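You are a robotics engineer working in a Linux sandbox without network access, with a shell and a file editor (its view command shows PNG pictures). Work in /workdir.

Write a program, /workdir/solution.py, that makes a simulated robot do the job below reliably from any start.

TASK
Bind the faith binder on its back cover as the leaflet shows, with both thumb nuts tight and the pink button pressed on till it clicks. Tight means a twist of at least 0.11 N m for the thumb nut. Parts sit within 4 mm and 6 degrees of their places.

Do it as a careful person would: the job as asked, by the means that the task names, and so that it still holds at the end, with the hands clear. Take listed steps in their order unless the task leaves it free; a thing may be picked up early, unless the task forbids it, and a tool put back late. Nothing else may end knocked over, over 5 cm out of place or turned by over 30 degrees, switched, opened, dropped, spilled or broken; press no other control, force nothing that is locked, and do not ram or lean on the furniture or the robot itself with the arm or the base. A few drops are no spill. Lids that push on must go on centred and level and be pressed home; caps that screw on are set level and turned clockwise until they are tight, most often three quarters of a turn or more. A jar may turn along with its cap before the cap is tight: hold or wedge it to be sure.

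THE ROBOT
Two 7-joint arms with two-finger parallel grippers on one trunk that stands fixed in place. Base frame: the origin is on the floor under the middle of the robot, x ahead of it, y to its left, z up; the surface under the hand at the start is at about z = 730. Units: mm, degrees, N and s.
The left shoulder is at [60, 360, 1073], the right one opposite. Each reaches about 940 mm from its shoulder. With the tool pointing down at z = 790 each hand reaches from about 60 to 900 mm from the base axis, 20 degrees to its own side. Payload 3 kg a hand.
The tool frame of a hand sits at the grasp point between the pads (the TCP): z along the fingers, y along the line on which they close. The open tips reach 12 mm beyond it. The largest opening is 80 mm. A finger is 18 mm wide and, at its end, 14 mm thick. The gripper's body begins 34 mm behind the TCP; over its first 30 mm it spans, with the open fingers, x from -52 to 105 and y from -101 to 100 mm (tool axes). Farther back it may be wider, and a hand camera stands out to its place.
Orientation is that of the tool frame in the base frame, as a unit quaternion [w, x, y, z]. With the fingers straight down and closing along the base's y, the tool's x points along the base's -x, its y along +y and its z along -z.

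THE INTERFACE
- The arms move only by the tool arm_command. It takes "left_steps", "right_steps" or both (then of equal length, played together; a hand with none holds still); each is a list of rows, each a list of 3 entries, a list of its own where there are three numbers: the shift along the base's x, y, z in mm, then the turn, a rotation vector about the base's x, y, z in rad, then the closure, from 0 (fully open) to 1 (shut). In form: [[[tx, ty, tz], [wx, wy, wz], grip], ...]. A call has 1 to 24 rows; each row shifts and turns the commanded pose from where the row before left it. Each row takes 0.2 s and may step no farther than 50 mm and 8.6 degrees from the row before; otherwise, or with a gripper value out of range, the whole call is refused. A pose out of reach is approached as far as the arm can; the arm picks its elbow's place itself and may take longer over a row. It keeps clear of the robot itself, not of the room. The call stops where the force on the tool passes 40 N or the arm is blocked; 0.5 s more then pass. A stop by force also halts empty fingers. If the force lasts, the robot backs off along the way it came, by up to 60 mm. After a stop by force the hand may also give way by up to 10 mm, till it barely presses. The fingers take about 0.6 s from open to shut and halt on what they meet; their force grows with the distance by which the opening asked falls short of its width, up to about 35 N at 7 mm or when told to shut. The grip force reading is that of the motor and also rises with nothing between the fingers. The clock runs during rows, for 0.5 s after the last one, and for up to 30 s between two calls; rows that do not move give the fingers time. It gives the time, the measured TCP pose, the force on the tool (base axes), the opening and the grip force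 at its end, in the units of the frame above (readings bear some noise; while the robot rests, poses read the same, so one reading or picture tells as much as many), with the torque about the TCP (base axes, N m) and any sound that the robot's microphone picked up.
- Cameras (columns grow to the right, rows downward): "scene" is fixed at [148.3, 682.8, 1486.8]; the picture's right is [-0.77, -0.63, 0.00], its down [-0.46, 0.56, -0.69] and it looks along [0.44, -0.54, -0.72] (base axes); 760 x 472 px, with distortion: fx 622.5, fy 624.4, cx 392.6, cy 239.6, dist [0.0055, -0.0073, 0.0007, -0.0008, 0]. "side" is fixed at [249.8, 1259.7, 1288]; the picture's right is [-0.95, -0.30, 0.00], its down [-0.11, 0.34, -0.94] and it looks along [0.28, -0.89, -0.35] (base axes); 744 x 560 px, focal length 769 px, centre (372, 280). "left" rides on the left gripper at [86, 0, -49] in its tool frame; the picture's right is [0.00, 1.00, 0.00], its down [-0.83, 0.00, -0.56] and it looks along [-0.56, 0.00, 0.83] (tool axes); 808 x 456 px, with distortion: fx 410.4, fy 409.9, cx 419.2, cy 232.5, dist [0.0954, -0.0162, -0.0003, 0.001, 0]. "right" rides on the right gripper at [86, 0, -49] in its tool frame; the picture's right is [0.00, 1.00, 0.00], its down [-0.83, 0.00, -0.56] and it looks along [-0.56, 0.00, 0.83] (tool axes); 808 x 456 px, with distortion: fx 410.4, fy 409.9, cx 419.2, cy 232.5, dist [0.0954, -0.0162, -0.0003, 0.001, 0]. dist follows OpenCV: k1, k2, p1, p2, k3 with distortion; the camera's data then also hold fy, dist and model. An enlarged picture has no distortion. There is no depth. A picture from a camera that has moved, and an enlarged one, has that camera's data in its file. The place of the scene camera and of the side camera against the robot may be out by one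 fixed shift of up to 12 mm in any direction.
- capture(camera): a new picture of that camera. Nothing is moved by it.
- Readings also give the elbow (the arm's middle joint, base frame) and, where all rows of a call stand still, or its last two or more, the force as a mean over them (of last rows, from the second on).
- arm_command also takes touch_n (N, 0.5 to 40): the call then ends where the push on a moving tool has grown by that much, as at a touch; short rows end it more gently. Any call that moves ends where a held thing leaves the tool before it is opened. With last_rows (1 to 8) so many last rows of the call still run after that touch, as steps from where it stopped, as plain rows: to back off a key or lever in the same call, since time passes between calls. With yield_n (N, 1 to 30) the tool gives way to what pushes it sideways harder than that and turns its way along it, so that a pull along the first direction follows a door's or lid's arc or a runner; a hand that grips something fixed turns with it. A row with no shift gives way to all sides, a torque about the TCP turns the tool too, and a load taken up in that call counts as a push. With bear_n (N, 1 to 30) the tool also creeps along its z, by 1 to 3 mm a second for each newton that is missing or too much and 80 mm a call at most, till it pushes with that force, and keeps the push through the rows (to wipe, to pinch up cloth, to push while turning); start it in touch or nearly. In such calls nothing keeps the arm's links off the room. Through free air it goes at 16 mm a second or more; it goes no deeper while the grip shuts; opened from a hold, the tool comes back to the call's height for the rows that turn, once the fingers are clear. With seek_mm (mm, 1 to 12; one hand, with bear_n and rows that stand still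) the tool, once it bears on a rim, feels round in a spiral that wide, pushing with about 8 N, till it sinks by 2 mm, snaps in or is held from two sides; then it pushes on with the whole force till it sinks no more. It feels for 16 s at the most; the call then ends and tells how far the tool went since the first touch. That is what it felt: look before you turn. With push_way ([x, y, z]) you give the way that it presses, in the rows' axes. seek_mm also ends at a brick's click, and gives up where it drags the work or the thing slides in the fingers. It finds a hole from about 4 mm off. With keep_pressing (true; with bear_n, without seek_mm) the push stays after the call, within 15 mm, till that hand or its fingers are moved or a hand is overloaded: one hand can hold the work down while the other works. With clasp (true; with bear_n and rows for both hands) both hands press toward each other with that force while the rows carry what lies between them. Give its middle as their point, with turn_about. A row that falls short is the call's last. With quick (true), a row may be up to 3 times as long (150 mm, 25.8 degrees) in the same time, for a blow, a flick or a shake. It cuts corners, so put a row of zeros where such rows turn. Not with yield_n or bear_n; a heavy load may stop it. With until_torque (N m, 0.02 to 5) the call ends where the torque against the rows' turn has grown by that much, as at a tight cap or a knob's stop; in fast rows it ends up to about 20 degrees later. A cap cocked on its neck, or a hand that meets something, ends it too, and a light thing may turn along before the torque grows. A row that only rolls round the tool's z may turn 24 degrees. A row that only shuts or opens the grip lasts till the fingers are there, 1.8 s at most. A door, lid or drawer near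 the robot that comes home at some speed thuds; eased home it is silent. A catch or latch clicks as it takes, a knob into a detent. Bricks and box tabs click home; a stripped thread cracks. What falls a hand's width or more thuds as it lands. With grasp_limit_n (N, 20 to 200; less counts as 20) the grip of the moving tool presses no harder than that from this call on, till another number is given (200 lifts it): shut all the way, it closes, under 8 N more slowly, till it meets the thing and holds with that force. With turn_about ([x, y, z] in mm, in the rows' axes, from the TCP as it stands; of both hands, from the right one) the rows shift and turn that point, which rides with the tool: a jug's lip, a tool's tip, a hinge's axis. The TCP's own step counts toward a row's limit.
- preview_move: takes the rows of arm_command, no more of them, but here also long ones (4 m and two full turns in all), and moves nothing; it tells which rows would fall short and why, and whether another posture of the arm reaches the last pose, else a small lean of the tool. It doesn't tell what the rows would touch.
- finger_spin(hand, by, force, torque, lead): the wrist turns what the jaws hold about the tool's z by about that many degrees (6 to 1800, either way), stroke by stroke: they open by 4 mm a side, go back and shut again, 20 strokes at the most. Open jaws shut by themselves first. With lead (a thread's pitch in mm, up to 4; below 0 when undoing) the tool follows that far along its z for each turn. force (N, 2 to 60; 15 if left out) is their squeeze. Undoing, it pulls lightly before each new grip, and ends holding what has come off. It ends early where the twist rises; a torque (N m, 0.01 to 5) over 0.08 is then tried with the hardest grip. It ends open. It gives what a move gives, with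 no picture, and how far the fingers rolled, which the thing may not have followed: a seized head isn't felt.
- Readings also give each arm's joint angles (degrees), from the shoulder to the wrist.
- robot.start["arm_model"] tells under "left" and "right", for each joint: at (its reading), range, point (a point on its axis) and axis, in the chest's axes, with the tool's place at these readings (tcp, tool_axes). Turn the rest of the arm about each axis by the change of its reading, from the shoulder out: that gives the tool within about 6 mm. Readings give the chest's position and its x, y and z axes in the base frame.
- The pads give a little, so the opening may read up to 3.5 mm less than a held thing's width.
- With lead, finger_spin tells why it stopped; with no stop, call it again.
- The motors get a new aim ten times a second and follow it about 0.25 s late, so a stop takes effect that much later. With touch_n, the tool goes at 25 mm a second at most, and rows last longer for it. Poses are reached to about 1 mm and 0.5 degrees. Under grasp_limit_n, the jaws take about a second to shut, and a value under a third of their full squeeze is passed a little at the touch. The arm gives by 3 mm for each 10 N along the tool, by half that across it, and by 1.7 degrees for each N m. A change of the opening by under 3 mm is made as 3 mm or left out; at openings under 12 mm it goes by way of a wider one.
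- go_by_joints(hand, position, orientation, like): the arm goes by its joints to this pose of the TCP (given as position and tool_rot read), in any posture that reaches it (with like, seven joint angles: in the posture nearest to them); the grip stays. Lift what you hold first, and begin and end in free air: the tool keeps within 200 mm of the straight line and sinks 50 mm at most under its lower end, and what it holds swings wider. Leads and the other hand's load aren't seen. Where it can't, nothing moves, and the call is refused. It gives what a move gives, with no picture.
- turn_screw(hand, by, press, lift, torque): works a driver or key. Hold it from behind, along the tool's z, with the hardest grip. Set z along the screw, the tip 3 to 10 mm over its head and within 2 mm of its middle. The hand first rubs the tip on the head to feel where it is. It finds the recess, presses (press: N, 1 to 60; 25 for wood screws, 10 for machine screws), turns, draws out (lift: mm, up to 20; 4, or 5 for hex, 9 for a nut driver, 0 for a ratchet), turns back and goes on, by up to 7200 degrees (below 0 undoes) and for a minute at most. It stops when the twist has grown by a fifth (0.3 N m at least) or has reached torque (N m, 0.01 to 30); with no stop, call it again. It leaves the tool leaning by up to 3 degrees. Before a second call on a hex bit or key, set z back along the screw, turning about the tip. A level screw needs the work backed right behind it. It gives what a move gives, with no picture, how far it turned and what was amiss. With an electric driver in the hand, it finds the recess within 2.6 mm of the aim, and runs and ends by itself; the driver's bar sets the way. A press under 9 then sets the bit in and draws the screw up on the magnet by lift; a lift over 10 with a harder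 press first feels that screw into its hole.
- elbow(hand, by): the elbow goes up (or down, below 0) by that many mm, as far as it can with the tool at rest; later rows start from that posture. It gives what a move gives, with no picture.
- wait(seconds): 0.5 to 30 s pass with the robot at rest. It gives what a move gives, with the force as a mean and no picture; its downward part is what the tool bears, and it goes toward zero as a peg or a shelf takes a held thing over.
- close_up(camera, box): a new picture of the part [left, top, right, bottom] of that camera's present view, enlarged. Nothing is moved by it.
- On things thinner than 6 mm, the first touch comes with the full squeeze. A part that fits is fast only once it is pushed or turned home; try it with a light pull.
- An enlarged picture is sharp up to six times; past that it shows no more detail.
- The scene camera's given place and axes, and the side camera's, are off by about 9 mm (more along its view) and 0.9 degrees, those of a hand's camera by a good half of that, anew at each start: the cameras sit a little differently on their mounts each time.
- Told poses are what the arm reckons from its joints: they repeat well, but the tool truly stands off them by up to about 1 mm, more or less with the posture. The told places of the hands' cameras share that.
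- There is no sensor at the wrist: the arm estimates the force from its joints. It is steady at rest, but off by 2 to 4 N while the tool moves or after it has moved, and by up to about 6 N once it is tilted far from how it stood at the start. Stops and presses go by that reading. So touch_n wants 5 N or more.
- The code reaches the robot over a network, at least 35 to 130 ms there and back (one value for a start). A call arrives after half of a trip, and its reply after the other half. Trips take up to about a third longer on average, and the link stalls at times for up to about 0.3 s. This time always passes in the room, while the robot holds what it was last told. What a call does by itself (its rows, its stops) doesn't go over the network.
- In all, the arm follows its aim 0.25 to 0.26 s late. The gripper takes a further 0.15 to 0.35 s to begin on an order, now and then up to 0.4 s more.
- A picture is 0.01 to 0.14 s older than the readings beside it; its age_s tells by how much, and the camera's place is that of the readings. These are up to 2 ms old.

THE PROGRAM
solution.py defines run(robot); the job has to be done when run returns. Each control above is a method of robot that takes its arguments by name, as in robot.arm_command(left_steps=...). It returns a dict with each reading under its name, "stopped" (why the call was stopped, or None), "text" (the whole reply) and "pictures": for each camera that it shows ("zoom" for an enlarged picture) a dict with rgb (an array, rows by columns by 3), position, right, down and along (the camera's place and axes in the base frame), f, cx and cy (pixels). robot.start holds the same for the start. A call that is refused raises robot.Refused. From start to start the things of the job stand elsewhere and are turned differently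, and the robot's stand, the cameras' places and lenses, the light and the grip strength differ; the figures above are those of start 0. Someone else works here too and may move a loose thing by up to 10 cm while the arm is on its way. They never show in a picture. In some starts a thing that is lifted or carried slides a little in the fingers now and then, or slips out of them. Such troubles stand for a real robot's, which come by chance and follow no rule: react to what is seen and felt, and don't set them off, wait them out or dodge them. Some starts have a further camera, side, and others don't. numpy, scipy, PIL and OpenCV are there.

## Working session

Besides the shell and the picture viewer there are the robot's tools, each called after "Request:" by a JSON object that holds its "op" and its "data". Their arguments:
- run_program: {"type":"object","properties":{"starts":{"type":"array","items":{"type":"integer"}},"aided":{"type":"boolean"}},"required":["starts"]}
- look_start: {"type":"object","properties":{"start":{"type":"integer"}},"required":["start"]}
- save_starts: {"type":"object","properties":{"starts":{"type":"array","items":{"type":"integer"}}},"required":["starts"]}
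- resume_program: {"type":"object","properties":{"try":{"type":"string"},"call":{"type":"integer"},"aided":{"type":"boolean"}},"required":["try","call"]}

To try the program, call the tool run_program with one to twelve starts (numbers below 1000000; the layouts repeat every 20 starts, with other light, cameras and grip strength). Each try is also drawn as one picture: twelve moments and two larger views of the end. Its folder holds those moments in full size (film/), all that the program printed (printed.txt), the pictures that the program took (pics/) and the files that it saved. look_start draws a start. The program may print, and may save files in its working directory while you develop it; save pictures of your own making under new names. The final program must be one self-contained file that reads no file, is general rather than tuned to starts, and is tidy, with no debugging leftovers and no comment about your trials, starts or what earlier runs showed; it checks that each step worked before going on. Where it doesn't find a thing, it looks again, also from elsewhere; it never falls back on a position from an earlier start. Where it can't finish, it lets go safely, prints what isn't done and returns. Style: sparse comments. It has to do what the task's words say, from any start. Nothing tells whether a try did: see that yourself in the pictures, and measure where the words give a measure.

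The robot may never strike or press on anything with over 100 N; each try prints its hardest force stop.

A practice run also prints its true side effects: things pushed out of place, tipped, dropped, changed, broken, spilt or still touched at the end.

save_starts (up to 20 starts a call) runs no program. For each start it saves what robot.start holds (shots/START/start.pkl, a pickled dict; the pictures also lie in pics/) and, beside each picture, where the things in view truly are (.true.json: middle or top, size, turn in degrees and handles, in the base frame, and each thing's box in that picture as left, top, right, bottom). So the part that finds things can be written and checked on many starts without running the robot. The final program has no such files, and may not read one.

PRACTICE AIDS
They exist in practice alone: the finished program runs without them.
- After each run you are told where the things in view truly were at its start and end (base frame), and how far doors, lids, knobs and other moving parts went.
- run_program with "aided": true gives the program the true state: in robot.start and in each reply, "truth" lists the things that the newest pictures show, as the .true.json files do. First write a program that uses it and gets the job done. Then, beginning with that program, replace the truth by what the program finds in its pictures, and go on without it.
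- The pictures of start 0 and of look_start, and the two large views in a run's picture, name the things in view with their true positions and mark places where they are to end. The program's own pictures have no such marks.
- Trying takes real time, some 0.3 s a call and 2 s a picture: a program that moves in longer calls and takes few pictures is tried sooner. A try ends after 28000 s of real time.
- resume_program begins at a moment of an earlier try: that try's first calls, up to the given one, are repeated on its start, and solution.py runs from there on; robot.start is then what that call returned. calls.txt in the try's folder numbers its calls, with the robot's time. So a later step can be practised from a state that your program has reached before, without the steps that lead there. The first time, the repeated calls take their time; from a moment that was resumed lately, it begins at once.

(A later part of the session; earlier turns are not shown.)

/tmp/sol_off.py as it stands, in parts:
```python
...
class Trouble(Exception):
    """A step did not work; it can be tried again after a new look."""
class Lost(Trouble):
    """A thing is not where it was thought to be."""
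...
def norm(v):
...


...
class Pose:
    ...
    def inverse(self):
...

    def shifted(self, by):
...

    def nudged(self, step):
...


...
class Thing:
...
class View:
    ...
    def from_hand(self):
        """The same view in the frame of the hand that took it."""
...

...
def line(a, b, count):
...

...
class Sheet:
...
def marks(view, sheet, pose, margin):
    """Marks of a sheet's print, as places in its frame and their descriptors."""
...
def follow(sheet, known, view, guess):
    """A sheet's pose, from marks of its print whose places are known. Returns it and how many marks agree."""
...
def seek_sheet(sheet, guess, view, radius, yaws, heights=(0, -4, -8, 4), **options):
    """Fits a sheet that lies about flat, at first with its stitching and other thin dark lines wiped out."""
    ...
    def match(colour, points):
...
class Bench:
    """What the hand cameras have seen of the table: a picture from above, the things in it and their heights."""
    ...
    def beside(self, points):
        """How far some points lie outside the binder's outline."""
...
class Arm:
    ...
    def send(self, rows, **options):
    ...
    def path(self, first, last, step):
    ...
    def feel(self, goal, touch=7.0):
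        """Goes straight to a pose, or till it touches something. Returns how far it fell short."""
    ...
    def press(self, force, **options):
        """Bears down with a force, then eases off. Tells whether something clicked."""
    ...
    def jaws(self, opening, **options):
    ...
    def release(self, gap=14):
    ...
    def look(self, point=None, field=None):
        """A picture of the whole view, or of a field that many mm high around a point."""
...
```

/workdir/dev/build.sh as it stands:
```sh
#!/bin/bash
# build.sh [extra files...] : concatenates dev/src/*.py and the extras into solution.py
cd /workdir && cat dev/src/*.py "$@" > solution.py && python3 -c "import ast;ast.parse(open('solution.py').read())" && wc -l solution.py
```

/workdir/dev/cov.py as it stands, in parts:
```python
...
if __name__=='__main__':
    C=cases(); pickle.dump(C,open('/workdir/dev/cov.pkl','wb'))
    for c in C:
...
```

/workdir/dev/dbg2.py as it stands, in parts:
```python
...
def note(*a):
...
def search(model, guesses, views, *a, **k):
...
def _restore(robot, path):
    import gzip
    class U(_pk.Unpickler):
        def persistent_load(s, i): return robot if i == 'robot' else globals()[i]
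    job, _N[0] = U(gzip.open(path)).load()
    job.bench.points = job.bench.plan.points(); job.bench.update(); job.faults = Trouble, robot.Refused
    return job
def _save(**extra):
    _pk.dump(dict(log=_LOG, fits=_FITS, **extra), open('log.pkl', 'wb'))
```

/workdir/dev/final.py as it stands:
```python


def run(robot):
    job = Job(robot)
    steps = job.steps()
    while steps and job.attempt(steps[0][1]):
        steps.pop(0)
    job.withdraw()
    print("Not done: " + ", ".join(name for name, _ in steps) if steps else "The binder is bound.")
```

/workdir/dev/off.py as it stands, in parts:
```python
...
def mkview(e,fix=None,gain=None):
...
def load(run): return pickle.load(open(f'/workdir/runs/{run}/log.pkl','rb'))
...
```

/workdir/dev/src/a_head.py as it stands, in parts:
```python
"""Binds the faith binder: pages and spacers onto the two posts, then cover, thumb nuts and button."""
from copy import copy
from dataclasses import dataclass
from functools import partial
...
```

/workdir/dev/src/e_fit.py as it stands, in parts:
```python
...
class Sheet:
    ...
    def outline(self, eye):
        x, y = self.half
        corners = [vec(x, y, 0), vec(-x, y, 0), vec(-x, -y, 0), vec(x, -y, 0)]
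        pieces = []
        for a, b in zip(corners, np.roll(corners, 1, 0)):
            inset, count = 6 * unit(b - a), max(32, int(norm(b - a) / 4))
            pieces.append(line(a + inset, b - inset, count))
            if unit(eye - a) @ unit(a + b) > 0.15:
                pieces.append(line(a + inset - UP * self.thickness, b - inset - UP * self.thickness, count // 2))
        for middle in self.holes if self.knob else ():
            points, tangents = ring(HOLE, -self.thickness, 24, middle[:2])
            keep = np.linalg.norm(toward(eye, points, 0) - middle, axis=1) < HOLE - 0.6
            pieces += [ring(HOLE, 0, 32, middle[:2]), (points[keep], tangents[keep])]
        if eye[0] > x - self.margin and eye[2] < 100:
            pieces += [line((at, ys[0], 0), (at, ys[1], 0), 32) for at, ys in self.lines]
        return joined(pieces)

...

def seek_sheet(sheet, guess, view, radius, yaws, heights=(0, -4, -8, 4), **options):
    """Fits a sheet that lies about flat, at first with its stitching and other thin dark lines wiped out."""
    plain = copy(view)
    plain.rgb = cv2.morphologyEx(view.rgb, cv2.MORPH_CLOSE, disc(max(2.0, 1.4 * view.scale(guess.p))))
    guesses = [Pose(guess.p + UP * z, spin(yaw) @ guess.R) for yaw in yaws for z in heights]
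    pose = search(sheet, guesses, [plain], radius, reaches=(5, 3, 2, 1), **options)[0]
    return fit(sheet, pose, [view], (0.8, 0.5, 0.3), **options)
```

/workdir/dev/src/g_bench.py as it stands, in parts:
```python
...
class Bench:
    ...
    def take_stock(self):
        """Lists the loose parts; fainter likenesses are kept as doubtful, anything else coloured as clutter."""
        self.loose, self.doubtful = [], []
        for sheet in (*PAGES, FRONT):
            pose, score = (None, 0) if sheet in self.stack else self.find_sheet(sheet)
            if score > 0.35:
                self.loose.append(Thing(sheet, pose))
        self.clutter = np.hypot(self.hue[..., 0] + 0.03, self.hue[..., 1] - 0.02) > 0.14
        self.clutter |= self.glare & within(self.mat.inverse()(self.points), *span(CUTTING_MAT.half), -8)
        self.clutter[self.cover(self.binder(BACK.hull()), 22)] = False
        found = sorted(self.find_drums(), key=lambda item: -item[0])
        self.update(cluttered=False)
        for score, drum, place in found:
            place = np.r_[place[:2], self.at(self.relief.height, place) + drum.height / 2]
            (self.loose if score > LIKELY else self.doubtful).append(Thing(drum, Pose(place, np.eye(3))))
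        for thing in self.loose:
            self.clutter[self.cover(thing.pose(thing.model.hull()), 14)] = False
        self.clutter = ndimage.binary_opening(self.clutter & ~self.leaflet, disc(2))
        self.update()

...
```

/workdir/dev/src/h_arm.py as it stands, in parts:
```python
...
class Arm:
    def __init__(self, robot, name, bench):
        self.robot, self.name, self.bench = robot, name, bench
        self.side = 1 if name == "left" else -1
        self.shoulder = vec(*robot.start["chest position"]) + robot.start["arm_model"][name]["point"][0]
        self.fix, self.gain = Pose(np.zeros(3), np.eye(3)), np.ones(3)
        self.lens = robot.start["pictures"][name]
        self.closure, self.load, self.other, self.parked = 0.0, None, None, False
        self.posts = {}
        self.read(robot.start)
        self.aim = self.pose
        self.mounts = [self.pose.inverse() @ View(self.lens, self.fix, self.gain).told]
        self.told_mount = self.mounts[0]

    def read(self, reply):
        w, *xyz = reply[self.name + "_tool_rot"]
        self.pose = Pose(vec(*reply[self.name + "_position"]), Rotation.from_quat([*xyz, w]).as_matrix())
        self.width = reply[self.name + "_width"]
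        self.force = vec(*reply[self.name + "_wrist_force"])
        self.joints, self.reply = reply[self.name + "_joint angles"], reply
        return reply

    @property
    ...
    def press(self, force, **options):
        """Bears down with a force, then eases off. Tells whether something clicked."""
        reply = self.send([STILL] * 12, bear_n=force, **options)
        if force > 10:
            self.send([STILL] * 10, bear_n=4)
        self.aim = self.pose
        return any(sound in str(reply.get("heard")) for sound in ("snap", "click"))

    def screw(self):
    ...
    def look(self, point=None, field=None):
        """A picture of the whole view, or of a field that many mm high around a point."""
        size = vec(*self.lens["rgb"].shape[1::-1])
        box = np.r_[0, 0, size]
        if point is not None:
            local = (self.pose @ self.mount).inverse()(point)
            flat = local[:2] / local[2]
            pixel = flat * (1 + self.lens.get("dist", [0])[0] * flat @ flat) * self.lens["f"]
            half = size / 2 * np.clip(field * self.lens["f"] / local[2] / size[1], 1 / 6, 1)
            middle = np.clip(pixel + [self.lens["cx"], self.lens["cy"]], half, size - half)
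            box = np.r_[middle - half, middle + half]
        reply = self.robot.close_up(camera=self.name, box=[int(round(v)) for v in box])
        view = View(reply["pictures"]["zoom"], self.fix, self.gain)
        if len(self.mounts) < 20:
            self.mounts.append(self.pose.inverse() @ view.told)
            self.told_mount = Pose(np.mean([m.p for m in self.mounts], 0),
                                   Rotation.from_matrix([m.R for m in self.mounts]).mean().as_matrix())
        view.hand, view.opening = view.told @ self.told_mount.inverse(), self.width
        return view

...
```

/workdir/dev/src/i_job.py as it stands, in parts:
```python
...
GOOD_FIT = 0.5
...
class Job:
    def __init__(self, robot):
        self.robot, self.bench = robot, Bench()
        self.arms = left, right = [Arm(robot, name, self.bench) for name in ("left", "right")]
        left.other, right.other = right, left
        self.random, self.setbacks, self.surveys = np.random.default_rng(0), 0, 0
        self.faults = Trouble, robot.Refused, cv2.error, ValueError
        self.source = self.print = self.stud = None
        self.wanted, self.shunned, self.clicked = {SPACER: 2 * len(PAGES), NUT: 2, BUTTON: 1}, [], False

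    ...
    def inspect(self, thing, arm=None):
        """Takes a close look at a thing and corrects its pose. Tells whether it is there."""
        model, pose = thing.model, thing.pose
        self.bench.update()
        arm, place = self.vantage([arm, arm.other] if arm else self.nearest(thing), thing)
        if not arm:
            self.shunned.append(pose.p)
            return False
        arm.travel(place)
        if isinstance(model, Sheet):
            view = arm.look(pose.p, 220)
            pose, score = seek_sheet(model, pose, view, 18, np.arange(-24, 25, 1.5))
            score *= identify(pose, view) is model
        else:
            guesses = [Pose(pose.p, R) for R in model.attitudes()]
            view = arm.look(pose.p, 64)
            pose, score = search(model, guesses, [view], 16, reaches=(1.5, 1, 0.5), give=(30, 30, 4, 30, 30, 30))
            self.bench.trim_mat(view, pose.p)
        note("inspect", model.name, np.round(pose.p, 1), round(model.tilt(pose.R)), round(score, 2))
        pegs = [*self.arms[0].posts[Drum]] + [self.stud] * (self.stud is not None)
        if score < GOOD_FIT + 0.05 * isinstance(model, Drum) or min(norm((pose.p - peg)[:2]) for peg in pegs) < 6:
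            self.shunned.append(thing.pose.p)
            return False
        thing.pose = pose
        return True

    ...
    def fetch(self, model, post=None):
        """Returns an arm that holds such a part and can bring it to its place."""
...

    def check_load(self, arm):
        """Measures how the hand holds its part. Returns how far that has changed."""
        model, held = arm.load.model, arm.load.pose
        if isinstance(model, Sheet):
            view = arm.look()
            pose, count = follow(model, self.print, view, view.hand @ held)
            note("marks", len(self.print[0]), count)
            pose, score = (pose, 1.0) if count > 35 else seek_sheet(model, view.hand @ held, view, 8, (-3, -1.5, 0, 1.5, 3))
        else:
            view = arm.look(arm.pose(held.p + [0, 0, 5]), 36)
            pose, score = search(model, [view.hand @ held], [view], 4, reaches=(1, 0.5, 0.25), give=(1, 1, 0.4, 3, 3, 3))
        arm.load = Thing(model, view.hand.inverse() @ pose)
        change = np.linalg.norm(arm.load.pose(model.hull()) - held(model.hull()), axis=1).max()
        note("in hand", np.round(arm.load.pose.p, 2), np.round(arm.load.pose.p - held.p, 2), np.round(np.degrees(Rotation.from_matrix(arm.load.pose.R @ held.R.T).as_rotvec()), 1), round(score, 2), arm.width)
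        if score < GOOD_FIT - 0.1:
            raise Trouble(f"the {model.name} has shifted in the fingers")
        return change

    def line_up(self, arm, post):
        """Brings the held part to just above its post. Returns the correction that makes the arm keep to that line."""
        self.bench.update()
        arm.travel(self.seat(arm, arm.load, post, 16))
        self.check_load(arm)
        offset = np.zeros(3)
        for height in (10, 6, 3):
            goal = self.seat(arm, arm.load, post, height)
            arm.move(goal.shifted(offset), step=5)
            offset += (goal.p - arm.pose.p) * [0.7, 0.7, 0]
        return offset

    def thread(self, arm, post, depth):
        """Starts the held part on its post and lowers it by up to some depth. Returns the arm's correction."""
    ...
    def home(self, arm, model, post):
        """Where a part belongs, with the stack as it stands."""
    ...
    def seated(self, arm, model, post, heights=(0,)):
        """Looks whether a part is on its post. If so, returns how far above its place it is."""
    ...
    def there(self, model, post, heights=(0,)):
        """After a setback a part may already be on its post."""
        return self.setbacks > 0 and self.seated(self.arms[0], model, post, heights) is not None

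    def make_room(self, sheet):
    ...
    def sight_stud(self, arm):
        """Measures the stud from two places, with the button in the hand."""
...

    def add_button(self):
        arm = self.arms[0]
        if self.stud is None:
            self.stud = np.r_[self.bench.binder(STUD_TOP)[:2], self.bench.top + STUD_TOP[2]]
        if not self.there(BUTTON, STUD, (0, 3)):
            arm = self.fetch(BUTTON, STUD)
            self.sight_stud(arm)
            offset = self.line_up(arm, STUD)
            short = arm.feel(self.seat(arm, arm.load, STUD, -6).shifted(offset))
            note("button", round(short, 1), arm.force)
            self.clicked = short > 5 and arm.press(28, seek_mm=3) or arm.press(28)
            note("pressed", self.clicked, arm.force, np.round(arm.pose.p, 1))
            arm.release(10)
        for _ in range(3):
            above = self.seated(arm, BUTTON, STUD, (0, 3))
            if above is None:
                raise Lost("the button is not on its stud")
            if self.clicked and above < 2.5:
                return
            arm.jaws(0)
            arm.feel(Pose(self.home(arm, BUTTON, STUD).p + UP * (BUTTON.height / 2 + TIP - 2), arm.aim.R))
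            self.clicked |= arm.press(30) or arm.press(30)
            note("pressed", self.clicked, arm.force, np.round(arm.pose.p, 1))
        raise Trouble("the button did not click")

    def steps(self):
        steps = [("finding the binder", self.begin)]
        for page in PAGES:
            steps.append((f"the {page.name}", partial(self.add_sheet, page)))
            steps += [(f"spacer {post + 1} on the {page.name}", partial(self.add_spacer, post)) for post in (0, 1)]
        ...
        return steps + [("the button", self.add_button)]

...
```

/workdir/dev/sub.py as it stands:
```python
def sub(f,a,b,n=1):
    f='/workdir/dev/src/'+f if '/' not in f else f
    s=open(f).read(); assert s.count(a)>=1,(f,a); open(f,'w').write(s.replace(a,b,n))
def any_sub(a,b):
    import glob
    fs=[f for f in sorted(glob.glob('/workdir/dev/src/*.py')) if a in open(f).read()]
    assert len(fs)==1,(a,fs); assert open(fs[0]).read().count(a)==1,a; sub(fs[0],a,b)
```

```bash
cd /workdir && grep -h -o "'heard': '[^']*'" runs/*/notes.txt | sort | uniq -c; python3 - <<'E'
import sys; sys.path.insert(0,'dev')
from sub import *
any_sub('''        if eye[0] > x - self.margin and eye[2] < 100:
            pieces += [line((at, ys[0], 0), (at, ys[1], 0), 32) for at, ys in self.lines]
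''','''        if eye[0] > x / 2 and norm(eye) < 150:
            pieces += [line((at, ys[0], 0), (at, ys[1], 0), 32) for at, ys in self.lines]
''')
any_sub('def seek_sheet(sheet, guess, view, radius, yaws, heights=(0, -4, -8, 4), **options):','def seek_sheet(sheet, guess, view, radius, yaws, heights=(0, -4, -8, 4), **options):')
s=open('dev/src/i_job.py').read()
a=s.index('    def check_load(self, arm):'); b=s.index('    def line_up(')
s=s[:a]+'''    def check_load(self, arm):
        """Measures how the hand holds its part. A sheet can pitch between the pads, but hardly roll or yaw."""
        model, held = arm.load.model, arm.load.pose
        if isinstance(model, Sheet):
            view = arm.look().from_hand()
            pose, count = follow(model, self.print, view, held)
            note("marks", len(self.print[0]), count)
            fits = (seek_sheet(model, held, view, 6, (0,), (z,), give=(3, 3, 3, 1, 5, 0.2)) for z in (0, -2, 2, 4, 6))
            pose, score = (pose, 1.0) if count > 50 else max(fits, key=lambda item: item[1])
        else:
            view = arm.look(arm.pose(held.p + [0, 0, 5]), 36)
            pose, score = search(model, [view.hand @ held], [view], 4, reaches=(1, 0.5, 0.25), give=(1, 1, 0.4, 3, 3, 3))
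        arm.load = Thing(model, view.hand.inverse() @ pose)
        note("in hand", np.round(arm.load.pose.p, 2), np.round(arm.load.pose.p - held.p, 2), np.round(np.degrees(Rotation.from_matrix(arm.load.pose.R @ held.R.T).as_rotvec()), 1), round(score, 2), arm.width)
        if score < GOOD_FIT - 0.1:
            raise Trouble(f"the {model.name} has shifted in the fingers")

'''+s[b:]
a=s.index('    def add_button(self):'); b=s.index('    def steps(')
s=s[:a]+'''    def add_button(self):
        """Sets the button on its stud and lets go of it before pressing, as opening jaws can pull it off again."""
        arm = self.arms[0]
        if self.stud is None:
            self.stud = np.r_[self.bench.binder(STUD_TOP)[:2], self.bench.top + STUD_TOP[2]]
        if not self.there(BUTTON, STUD, (0, 3)):
            arm = self.fetch(BUTTON, STUD)
            self.sounds.clear()
            self.sight_stud(arm)
            self.thread(arm, STUD, 6)
            arm.release(10)
        for force in (20, 30, 30, None):
            above = self.seated(arm, BUTTON, STUD, (0, 3))
            if above is None:
                raise Lost("the button is not on its stud")
            if self.sounds[-1:] in (["snap"], ["click"]) and above < 2.5:
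                return
            if force:
                arm.jaws(0)
                arm.feel(Pose(self.home(arm, BUTTON, STUD).p + UP * (BUTTON.height / 2 + TIP - 2), arm.aim.R))
                arm.press(force)
                note("pressed", force, self.sounds, arm.force, np.round(arm.pose.p, 1))
        raise Trouble("the button did not click")

'''+s[b:]
open('dev/src/i_job.py','w').write(s)
any_sub('''        self.robot, self.bench = robot, Bench()
        self.arms = left, right = [Arm(robot, name, self.bench) for name in ("left", "right")]
''','''        self.robot, self.bench, self.sounds = robot, Bench(), []
        self.arms = left, right = [Arm(robot, name, self.bench, self.sounds) for name in ("left", "right")]
''')
any_sub('''self.wanted, self.shunned, self.clicked = {SPACER: 2 * len(PAGES), NUT: 2, BUTTON: 1}, [], False''','''self.wanted, self.shunned = {SPACER: 2 * len(PAGES), NUT: 2, BUTTON: 1}, []''')
any_sub('''    def __init__(self, robot, name, bench):
        self.robot, self.name, self.bench = robot, name, bench
''','''    def __init__(self, robot, name, bench, sounds):
        self.robot, self.name, self.bench, self.sounds = robot, name, bench, sounds
''')
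any_sub('''    def read(self, reply):
''','''    def listen(self, reply):
        self.sounds += re.findall(r"\\b(snap|click|pop)", str(reply.get("heard")))
        return reply

    def read(self, reply):
''')
any_sub('''        self.joints, self.reply = reply[self.name + "_joint angles"], reply
        return reply
''','''        self.joints, self.reply = reply[self.name + "_joint angles"], reply
        return self.listen(reply)
''')
any_sub('''        reply = self.robot.close_up(camera=self.name, box=[int(round(v)) for v in box])
''','''        reply = self.listen(self.robot.close_up(camera=self.name, box=[int(round(v)) for v in box]))
''')
any_sub('from copy import copy\n','import re\nfrom copy import copy\n')
any_sub('''        """Bears down with a force, then eases off. Tells whether something clicked."""
        reply = self.send([STILL] * 12, bear_n=force, **options)
''','''        """Bears down with a force, then eases off."""
        self.send([STILL] * 12, bear_n=force, **options)
''')
any_sub('''        return any(sound in str(reply.get("heard")) for sound in ("snap", "click"))
''','')
any_sub('''            pose, score = seek_sheet(model, pose, view, 18, np.arange(-24, 25, 1.5))
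''','''            heights = np.arange(-8, 5 if self.bench.beside(pose.p) > 45 else POST_TOP + 8 - pose.p[2], 4)
            pose, score = seek_sheet(model, pose, view, 18, np.arange(-24, 25, 1.5), heights)
''')
any_sub('''        pegs = [*self.arms[0].posts[Drum]] + [self.stud] * (self.stud is not None)
''','''        pegs = [*self.arms[0].posts[Drum]] + [self.stud] * (self.stud is not None and model is not BUTTON)
''')
any_sub('''            if score > 0.35:
                self.loose.append(Thing(sheet, pose))
''','''            if score > 0.35:
                on_stack = self.beside(pose.p) == 0
                self.loose.append(Thing(sheet, pose.shifted(UP * on_stack * (self.top + SPACER.height - MAT))))
''')
any_sub('''        return self.setbacks > 0 and self.seated(self.arms[0], model, post, heights) is not None
''','''        above = self.seated(self.arms[0], model, post, heights) if self.setbacks else None
        return above is not None and above < max(heights) + 4
''')
sub('/workdir/dev/dbg2.py','''job.faults = Trouble, robot.Refused
''','''job.faults = Trouble, robot.Refused
    job.sounds = []
    for a in job.arms:
        a.sounds = job.sounds; a.read(robot.start)
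        if norm(a.aim.p - a.pose.p) > 3: a.aim = a.pose; a.closure = 1 - a.width / 80; a.parked = False
''')
E
grep -n "check_load" dev/src/*.py; echo "032_start267/state16.pkl 17" > dev/resume.txt; bash dev/build.sh dev/dbg2.py dev/p3.py; cat > /tmp/t5.py <<'E'
import sys; sys.path.insert(0,'/workdir/dev')
from st import *
from dataclasses import replace
C=pickle.load(open('/workdir/dev/cov.pkl','rb')); old=replace(FRONT,lines=()); out=[]
for c in C:
    v=mkview(c['hover']); g=c['pose'].nudged(np.r_[1,-1,1,0,0,.01])
    a,s=seek_sheet(FRONT,g,v,8,(-1.5,0,1.5)); b,t=seek_sheet(old,g,v,8,(-1.5,0,1.5))
    out.append([np.abs(a(FRONT.holes)-b(FRONT.holes)).max(),s,t])
out=np.array(out); print(np.sort(out[:,0])[-5:],out[:,1].min(),np.median(out[:,1]),out[:,2].min(),np.median(out[:,2]))
E
python3 /tmp/t5.py; grep -n "close_up" runs/030_start244/calls.txt | sed -n '120,140p' | cut -d: -f1 | tr '\n' ' '
```

```text
      2 'heard': 'crack'
      4 'heard': 'pop'
     28 'heard': 'snap'
      4 'heard': 'thud'
dev/src/i_job.py:378:    def check_load(self, arm):
dev/src/i_job.py:399:        self.check_load(arm)
dev/src/i_job.py:416:            self.check_load(arm)
dev/src/i_job.py:483:                self.check_load(arm)
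1772 solution.py
[0.05 0.06 0.06 0.06 0.57] 0.774096686248875 0.881559291375756 0.7670473935684522 0.9081947652740182
471 473 475 478 485 487 489 491 493 495 499 501 503 505 507 510 512 515 517 521 523 
```

Request:
{"op": "resume_program", "data": {"try": "032_start267", "call": 397}}

```text
start 267: the program ran to its end; ended at 933 s after 37 calls; force stops 0; side effects: none; picture: runs/036_start267/film.png
truly, at the start (base frame, mm): green album page middle [778.0, -352.0, 744.0], turned 96.0 degrees; wooden spacer middle [452.0, 98.0, 735.0], turned -60.0 degrees; wooden spacer middle [529.0, -291.0, 743.0], turned -164.0 degrees; yellow album page middle [727.0, 200.0, 744.0], turned -90.0 degrees; wooden spacer middle [449.0, -116.0, 735.0], turned 175.0 degrees; wooden spacer middle [522.0, 49.0, 743.0], turned 128.0 degrees; rainbow album page middle [823.0, 370.0, 744.0], turned -105.0 degrees; wooden spacer middle [498.0, -190.0, 743.0], turned 116.0 degrees; wooden spacer middle [482.0, -288.0, 735.0], turned -114.0 degrees; striped album page middle [727.0, -136.0, 744.0], turned -90.0 degrees; wooden spacer middle [498.0, -147.0, 743.0], turned -101.0 degrees; wooden spacer middle [506.0, -41.0, 743.0], turned 107.0 degrees; front cover middle [552.0, 363.0, 745.0], turned 104.0 degrees; thumb nut middle [573.0, 194.0, 744.0], turned -15.0 degrees; thumb nut middle [510.0, 214.0, 744.0], turned -166.0 degrees; pink cover button middle [403.0, -138.0, 735.0], turned 85.0 degrees
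truly, at the end (base frame, mm): green album page middle [635.0, 33.0, 748.0], turned -90.0 degrees; wooden spacer middle [675.0, 78.0, 763.0], turned -30.0 degrees; wooden spacer middle [676.0, 79.0, 789.0], turned -180.0 degrees; yellow album page middle [636.0, 33.0, 761.0], turned -90.0 degrees; wooden spacer middle [595.0, 79.0, 763.0], turned -139.0 degrees; wooden spacer middle [675.0, 79.0, 750.0], turned 99.0 degrees; rainbow album page middle [635.0, 33.0, 774.0], turned -90.0 degrees; wooden spacer middle [595.0, 79.0, 776.0], turned 102.0 degrees; wooden spacer middle [596.0, 79.0, 789.0], turned -122.0 degrees; striped album page middle [636.0, 33.0, 787.0], turned -90.0 degrees; wooden spacer middle [675.0, 79.0, 776.0], turned -119.0 degrees; wooden spacer middle [595.0, 78.0, 750.0], turned 37.0 degrees; front cover middle [635.0, 31.0, 801.0], turned -91.0 degrees; thumb nut middle [675.0, 79.0, 805.0], turned 45.0 degrees; thumb nut middle [595.0, 79.0, 805.0], turned -136.0 degrees; pink cover button middle [595.0, 20.0, 803.0], turned 71.0 degrees
all done
```

```bash
cd /workdir; cut -c1-170 runs/036_start267/notes.txt | tail -12; grep -h marks runs/032_*/notes.txt | awk '{print $4}' | tr '\n' ' '; echo; paste <(grep close_up runs/030_start244/calls.txt | cut -d' ' -f1) <(ls runs/030_start244/pics | grep zoom.png | sort -n) | grep -E "52[058]_|535_"; cat dev/resume.txt
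```

```text
[407|p2] at grip [ 0.01 -0.26  0.04] 0.75 [-0.16 -0.76  9.06] 0.0
[408|p2] caught 22.8 -1.2
[413|p4] stud [-1.4  1.3 -0.4] 0.83
[415|p5] in hand [-0.11 -0.4   9.08] [0.05 0.36 0.02] [-0.1 -0.5 -0. ] 0.79 22.8
[420|p6] in hand [-0.13 -0.41  9.07] [-0.02 -0.01 -0.02] [ 0.3 -0.6  0. ] 0.81 22.8
[420|p6] thread 3.2 sunk 2.8 [-0.5 -1.3  0.3]
[423|p7] seated button [ 0.3 -0.3  1.9] 1.7 0.81
[426|p7]    < arm_command {'heard': 'snap'}
[427|p7] pressed 20 ['snap'] [ 0.5 -1.6  3.2] [593.4  19.  820.1]
[429|p8] seated button [1.3 0.2 0.9] 0.8 0.8
[429|p8] DONE the button
[429|p8] === state 17 after call 429
269 273 55 60 37 38 474 463 17 2 239 257 257 235 262 281 438 398 122 118 
471	520_zoom.png
475	525_zoom.png
478	528_zoom.png
485	535_zoom.png
032_start267/state16.pkl 17
```

Request:
{"op": "resume_program", "data": {"try": "032_start267", "call": 424}}

```text
start 267: the program ran to its end; ended at 1021 s after 68 calls; force stops 0; side effects: none; picture: runs/037_start267/film.png
truly, at the start (base frame, mm): green album page middle [778.0, -352.0, 744.0], turned 96.0 degrees; wooden spacer middle [452.0, 98.0, 735.0], turned -60.0 degrees; wooden spacer middle [529.0, -291.0, 743.0], turned -164.0 degrees; yellow album page middle [727.0, 200.0, 744.0], turned -90.0 degrees; wooden spacer middle [449.0, -116.0, 735.0], turned 175.0 degrees; wooden spacer middle [522.0, 49.0, 743.0], turned 128.0 degrees; rainbow album page middle [823.0, 370.0, 744.0], turned -105.0 degrees; wooden spacer middle [498.0, -190.0, 743.0], turned 116.0 degrees; wooden spacer middle [482.0, -288.0, 735.0], turned -114.0 degrees; striped album page middle [727.0, -136.0, 744.0], turned -90.0 degrees; wooden spacer middle [498.0, -147.0, 743.0], turned -101.0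 degrees; wooden spacer middle [506.0, -41.0, 743.0], turned 107.0 degrees; front cover middle [552.0, 363.0, 745.0], turned 104.0 degrees; thumb nut middle [573.0, 194.0, 744.0], turned -15.0 degrees; thumb nut middle [510.0, 214.0, 744.0], turned -166.0 degrees; pink cover button middle [403.0, -138.0, 735.0], turned 85.0 degrees
truly, at the end (base frame, mm): green album page middle [635.0, 33.0, 748.0], turned -90.0 degrees; wooden spacer middle [675.0, 78.0, 763.0], turned -30.0 degrees; wooden spacer middle [675.0, 80.0, 789.0], turned -179.0 degrees; yellow album page middle [636.0, 33.0, 761.0], turned -90.0 degrees; wooden spacer middle [595.0, 78.0, 763.0], turned -139.0 degrees; wooden spacer middle [674.0, 79.0, 750.0], turned 99.0 degrees; rainbow album page middle [635.0, 33.0, 774.0], turned -89.0 degrees; wooden spacer middle [595.0, 78.0, 776.0], turned 103.0 degrees; wooden spacer middle [596.0, 79.0, 789.0], turned -121.0 degrees; striped album page middle [637.0, 33.0, 787.0], turned -89.0 degrees; wooden spacer middle [675.0, 79.0, 776.0], turned -118.0 degrees; wooden spacer middle [594.0, 78.0, 750.0], turned 37.0 degrees; front cover middle [636.0, 32.0, 801.0], turned -90.0 degrees; thumb nut middle [675.0, 79.0, 805.0], turned 45.0 degrees; thumb nut middle [595.0, 79.0, 805.0], turned -135.0 degrees; pink cover button middle [596.0, 19.0, 803.0], turned 131.0 degrees
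all done
```

```bash
cd /workdir; cat > /tmp/t6.py <<'E'
import sys,re; sys.path.insert(0,'/workdir/dev')
from st import *
give=(3,3,3,1,5,0.2); rng=np.random.default_rng(0); res=[]
for run in ['032_start244','026_start66','024_start45','026_start68','025_start53','024_start42']:
    D=load(run); cur=None
    for l in open(f'/workdir/runs/{run}/notes.txt'):
        p=re.match(r'\[\d+\|p(-?\d+)\]',l)
        if not p: continue
        p=int(p.group(1)); m=re.search(r'hover (\w+) ([a-z ]+) \[',l)
        if m:
            cur=None
            if 'page' in m.group(2):
                f=[f for f in D['fits'] if p in f['views']][-1]; cur=(getattr(S,f['model']),D['log'][p],Pose(*f['pose']))
        if 'in hand' in l and cur:
            model,e,pose=cur; cur=None
            vv=[np.array(x.split(),float) for x in re.findall(r'\[([-\d. e+]+)\]',l)]
            held=Pose(vv[0]-vv[1],(Pose(*e['hand']).inverse()@pose).R); v=mkview(D['log'][p]).from_hand()
            pr=marks(mkview(e),model,pose,-1); ref,n=follow(model,pr,v,held)
            a,s=max((seek_sheet(model,held,v,6,(0,),(z,),give=give) for z in (0,-2,2,4,6)),key=lambda r:r[1])
            err=lambda q: np.linalg.norm((q(model.holes)-ref(model.holes))[:,:2],axis=1).max().round(2)
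            k=rng.choice(len(pr[0]),int(len(pr[0])*min(1,22/n)),replace=False); b,nb=follow(model,(pr[0][k],pr[1][k]),v,held)
            print(run,model.name[:6],n,'| edges',err(a),round(s,2),'| few marks',nb,err(b),'| pick-time',err(held))
E
python3 /tmp/t6.py
```

```text
032_start244 green  272 | edges 1.27 0.71 | few marks 28 0.02 | pick-time 0.4
032_start244 yellow 68 | edges 2.37 0.83 | few marks 31 0.01 | pick-time 1.0
032_start244 rainbo 36 | edges 0.33 0.75 | few marks 28 0.06 | pick-time 0.22
032_start244 stripe 465 | edges 0.24 0.7 | few marks 16 0.06 | pick-time 0.55
026_start66 green  214 | edges 0.06 0.81 | few marks 32 0.01 | pick-time 0.31
026_start66 yellow 132 | edges 0.32 0.61 | few marks 26 0.07 | pick-time 1.23
026_start66 rainbo 102 | edges 0.38 0.58 | few marks 26 0.03 | pick-time 1.34
026_start66 stripe 443 | edges 0.41 0.72 | few marks 24 0.03 | pick-time 0.46
024_start45 green  224 | edges 0.49 0.62 | few marks 25 0.01 | pick-time 1.34
024_start45 yellow 122 | edges 0.4 0.68 | few marks 25 0.08 | pick-time 0.82
024_start45 rainbo 130 | edges 0.2 0.77 | few marks 28 0.02 | pick-time 0.46
024_start45 stripe 442 | edges 0.41 0.64 | few marks 15 0.05 | pick-time 1.29
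026_start68 green  185 | edges 0.1 0.75 | few marks 28 0.1 | pick-time 0.82
026_start68 yellow 177 | edges 0.41 0.67 | few marks 21 0.02 | pick-time 0.67
026_start68 rainbo 262 | edges 0.14 0.74 | few marks 26 0.03 | pick-time 0.81
026_start68 stripe 360 | edges 0.23 0.67 | few marks 24 0.05 | pick-time 0.33
025_start53 green  156 | edges 0.12 0.81 | few marks 28 0.06 | pick-time 2.02
025_start53 yellow 202 | edges 0.51 0.64 | few marks 31 0.01 | pick-time 0.9
025_start53 rainbo 199 | edges 0.54 0.57 | few marks 26 0.04 | pick-time 1.79
025_start53 stripe 380 | edges 0.7 0.53 | few marks 25 0.05 | pick-time 1.1
024_start42 green  246 | edges 0.36 0.71 | few marks 24 0.02 | pick-time 0.12
024_start42 yellow 205 | edges 0.26 0.65 | few marks 28 0.02 | pick-time 0.46
024_start42 rainbo 192 | edges 0.22 0.59 | few marks 21 0.12 | pick-time 0.38
024_start42 stripe 385 | edges 0.28 0.77 | few marks 23 0.03 | pick-time 0.18
```

```bash
cd /workdir && ls dev dev/src && wc -l dev/src/* && cat dev/final.sh dev/build.sh
```

```text
dev:
bak
base0.py
build.sh
c_arm_old.py
collect.py
cov.pkl
cov.py
covG.pkl
dbg.py
dbg2.py
final.py
final.sh
kin.py
mont.py
off.py
p1.py
p2.py
p3.py
p4.py
p5.py
p6.py
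probe0.py
resume.txt
show.py
src
st.py
sub.py
tr.py

dev/src:
a_head.py
b_view.py
d_calib.py
e_fit.py
f_parts.py
g_bench.py
h_arm.py
i_job.py
   92 dev/src/a_head.py
   44 dev/src/b_view.py
  100 dev/src/d_calib.py
  299 dev/src/e_fit.py
   48 dev/src/f_parts.py
  279 dev/src/g_bench.py
  203 dev/src/h_arm.py
  614 dev/src/i_job.py
 1679 total
#!/bin/bash
# builds the final solution.py: no note() lines, final run()
cd /workdir && cat dev/src/*.py dev/final.py | grep -v '^\s*note(' > solution.py && python3 -c "import ast;ast.parse(open('solution.py').read())" && wc -l solution.py
#!/bin/bash
# build.sh [extra files...] : concatenates dev/src/*.py and the extras into solution.py
cd /workdir && cat dev/src/*.py "$@" > solution.py && python3 -c "import ast;ast.parse(open('solution.py').read())" && wc -l solution.py
```

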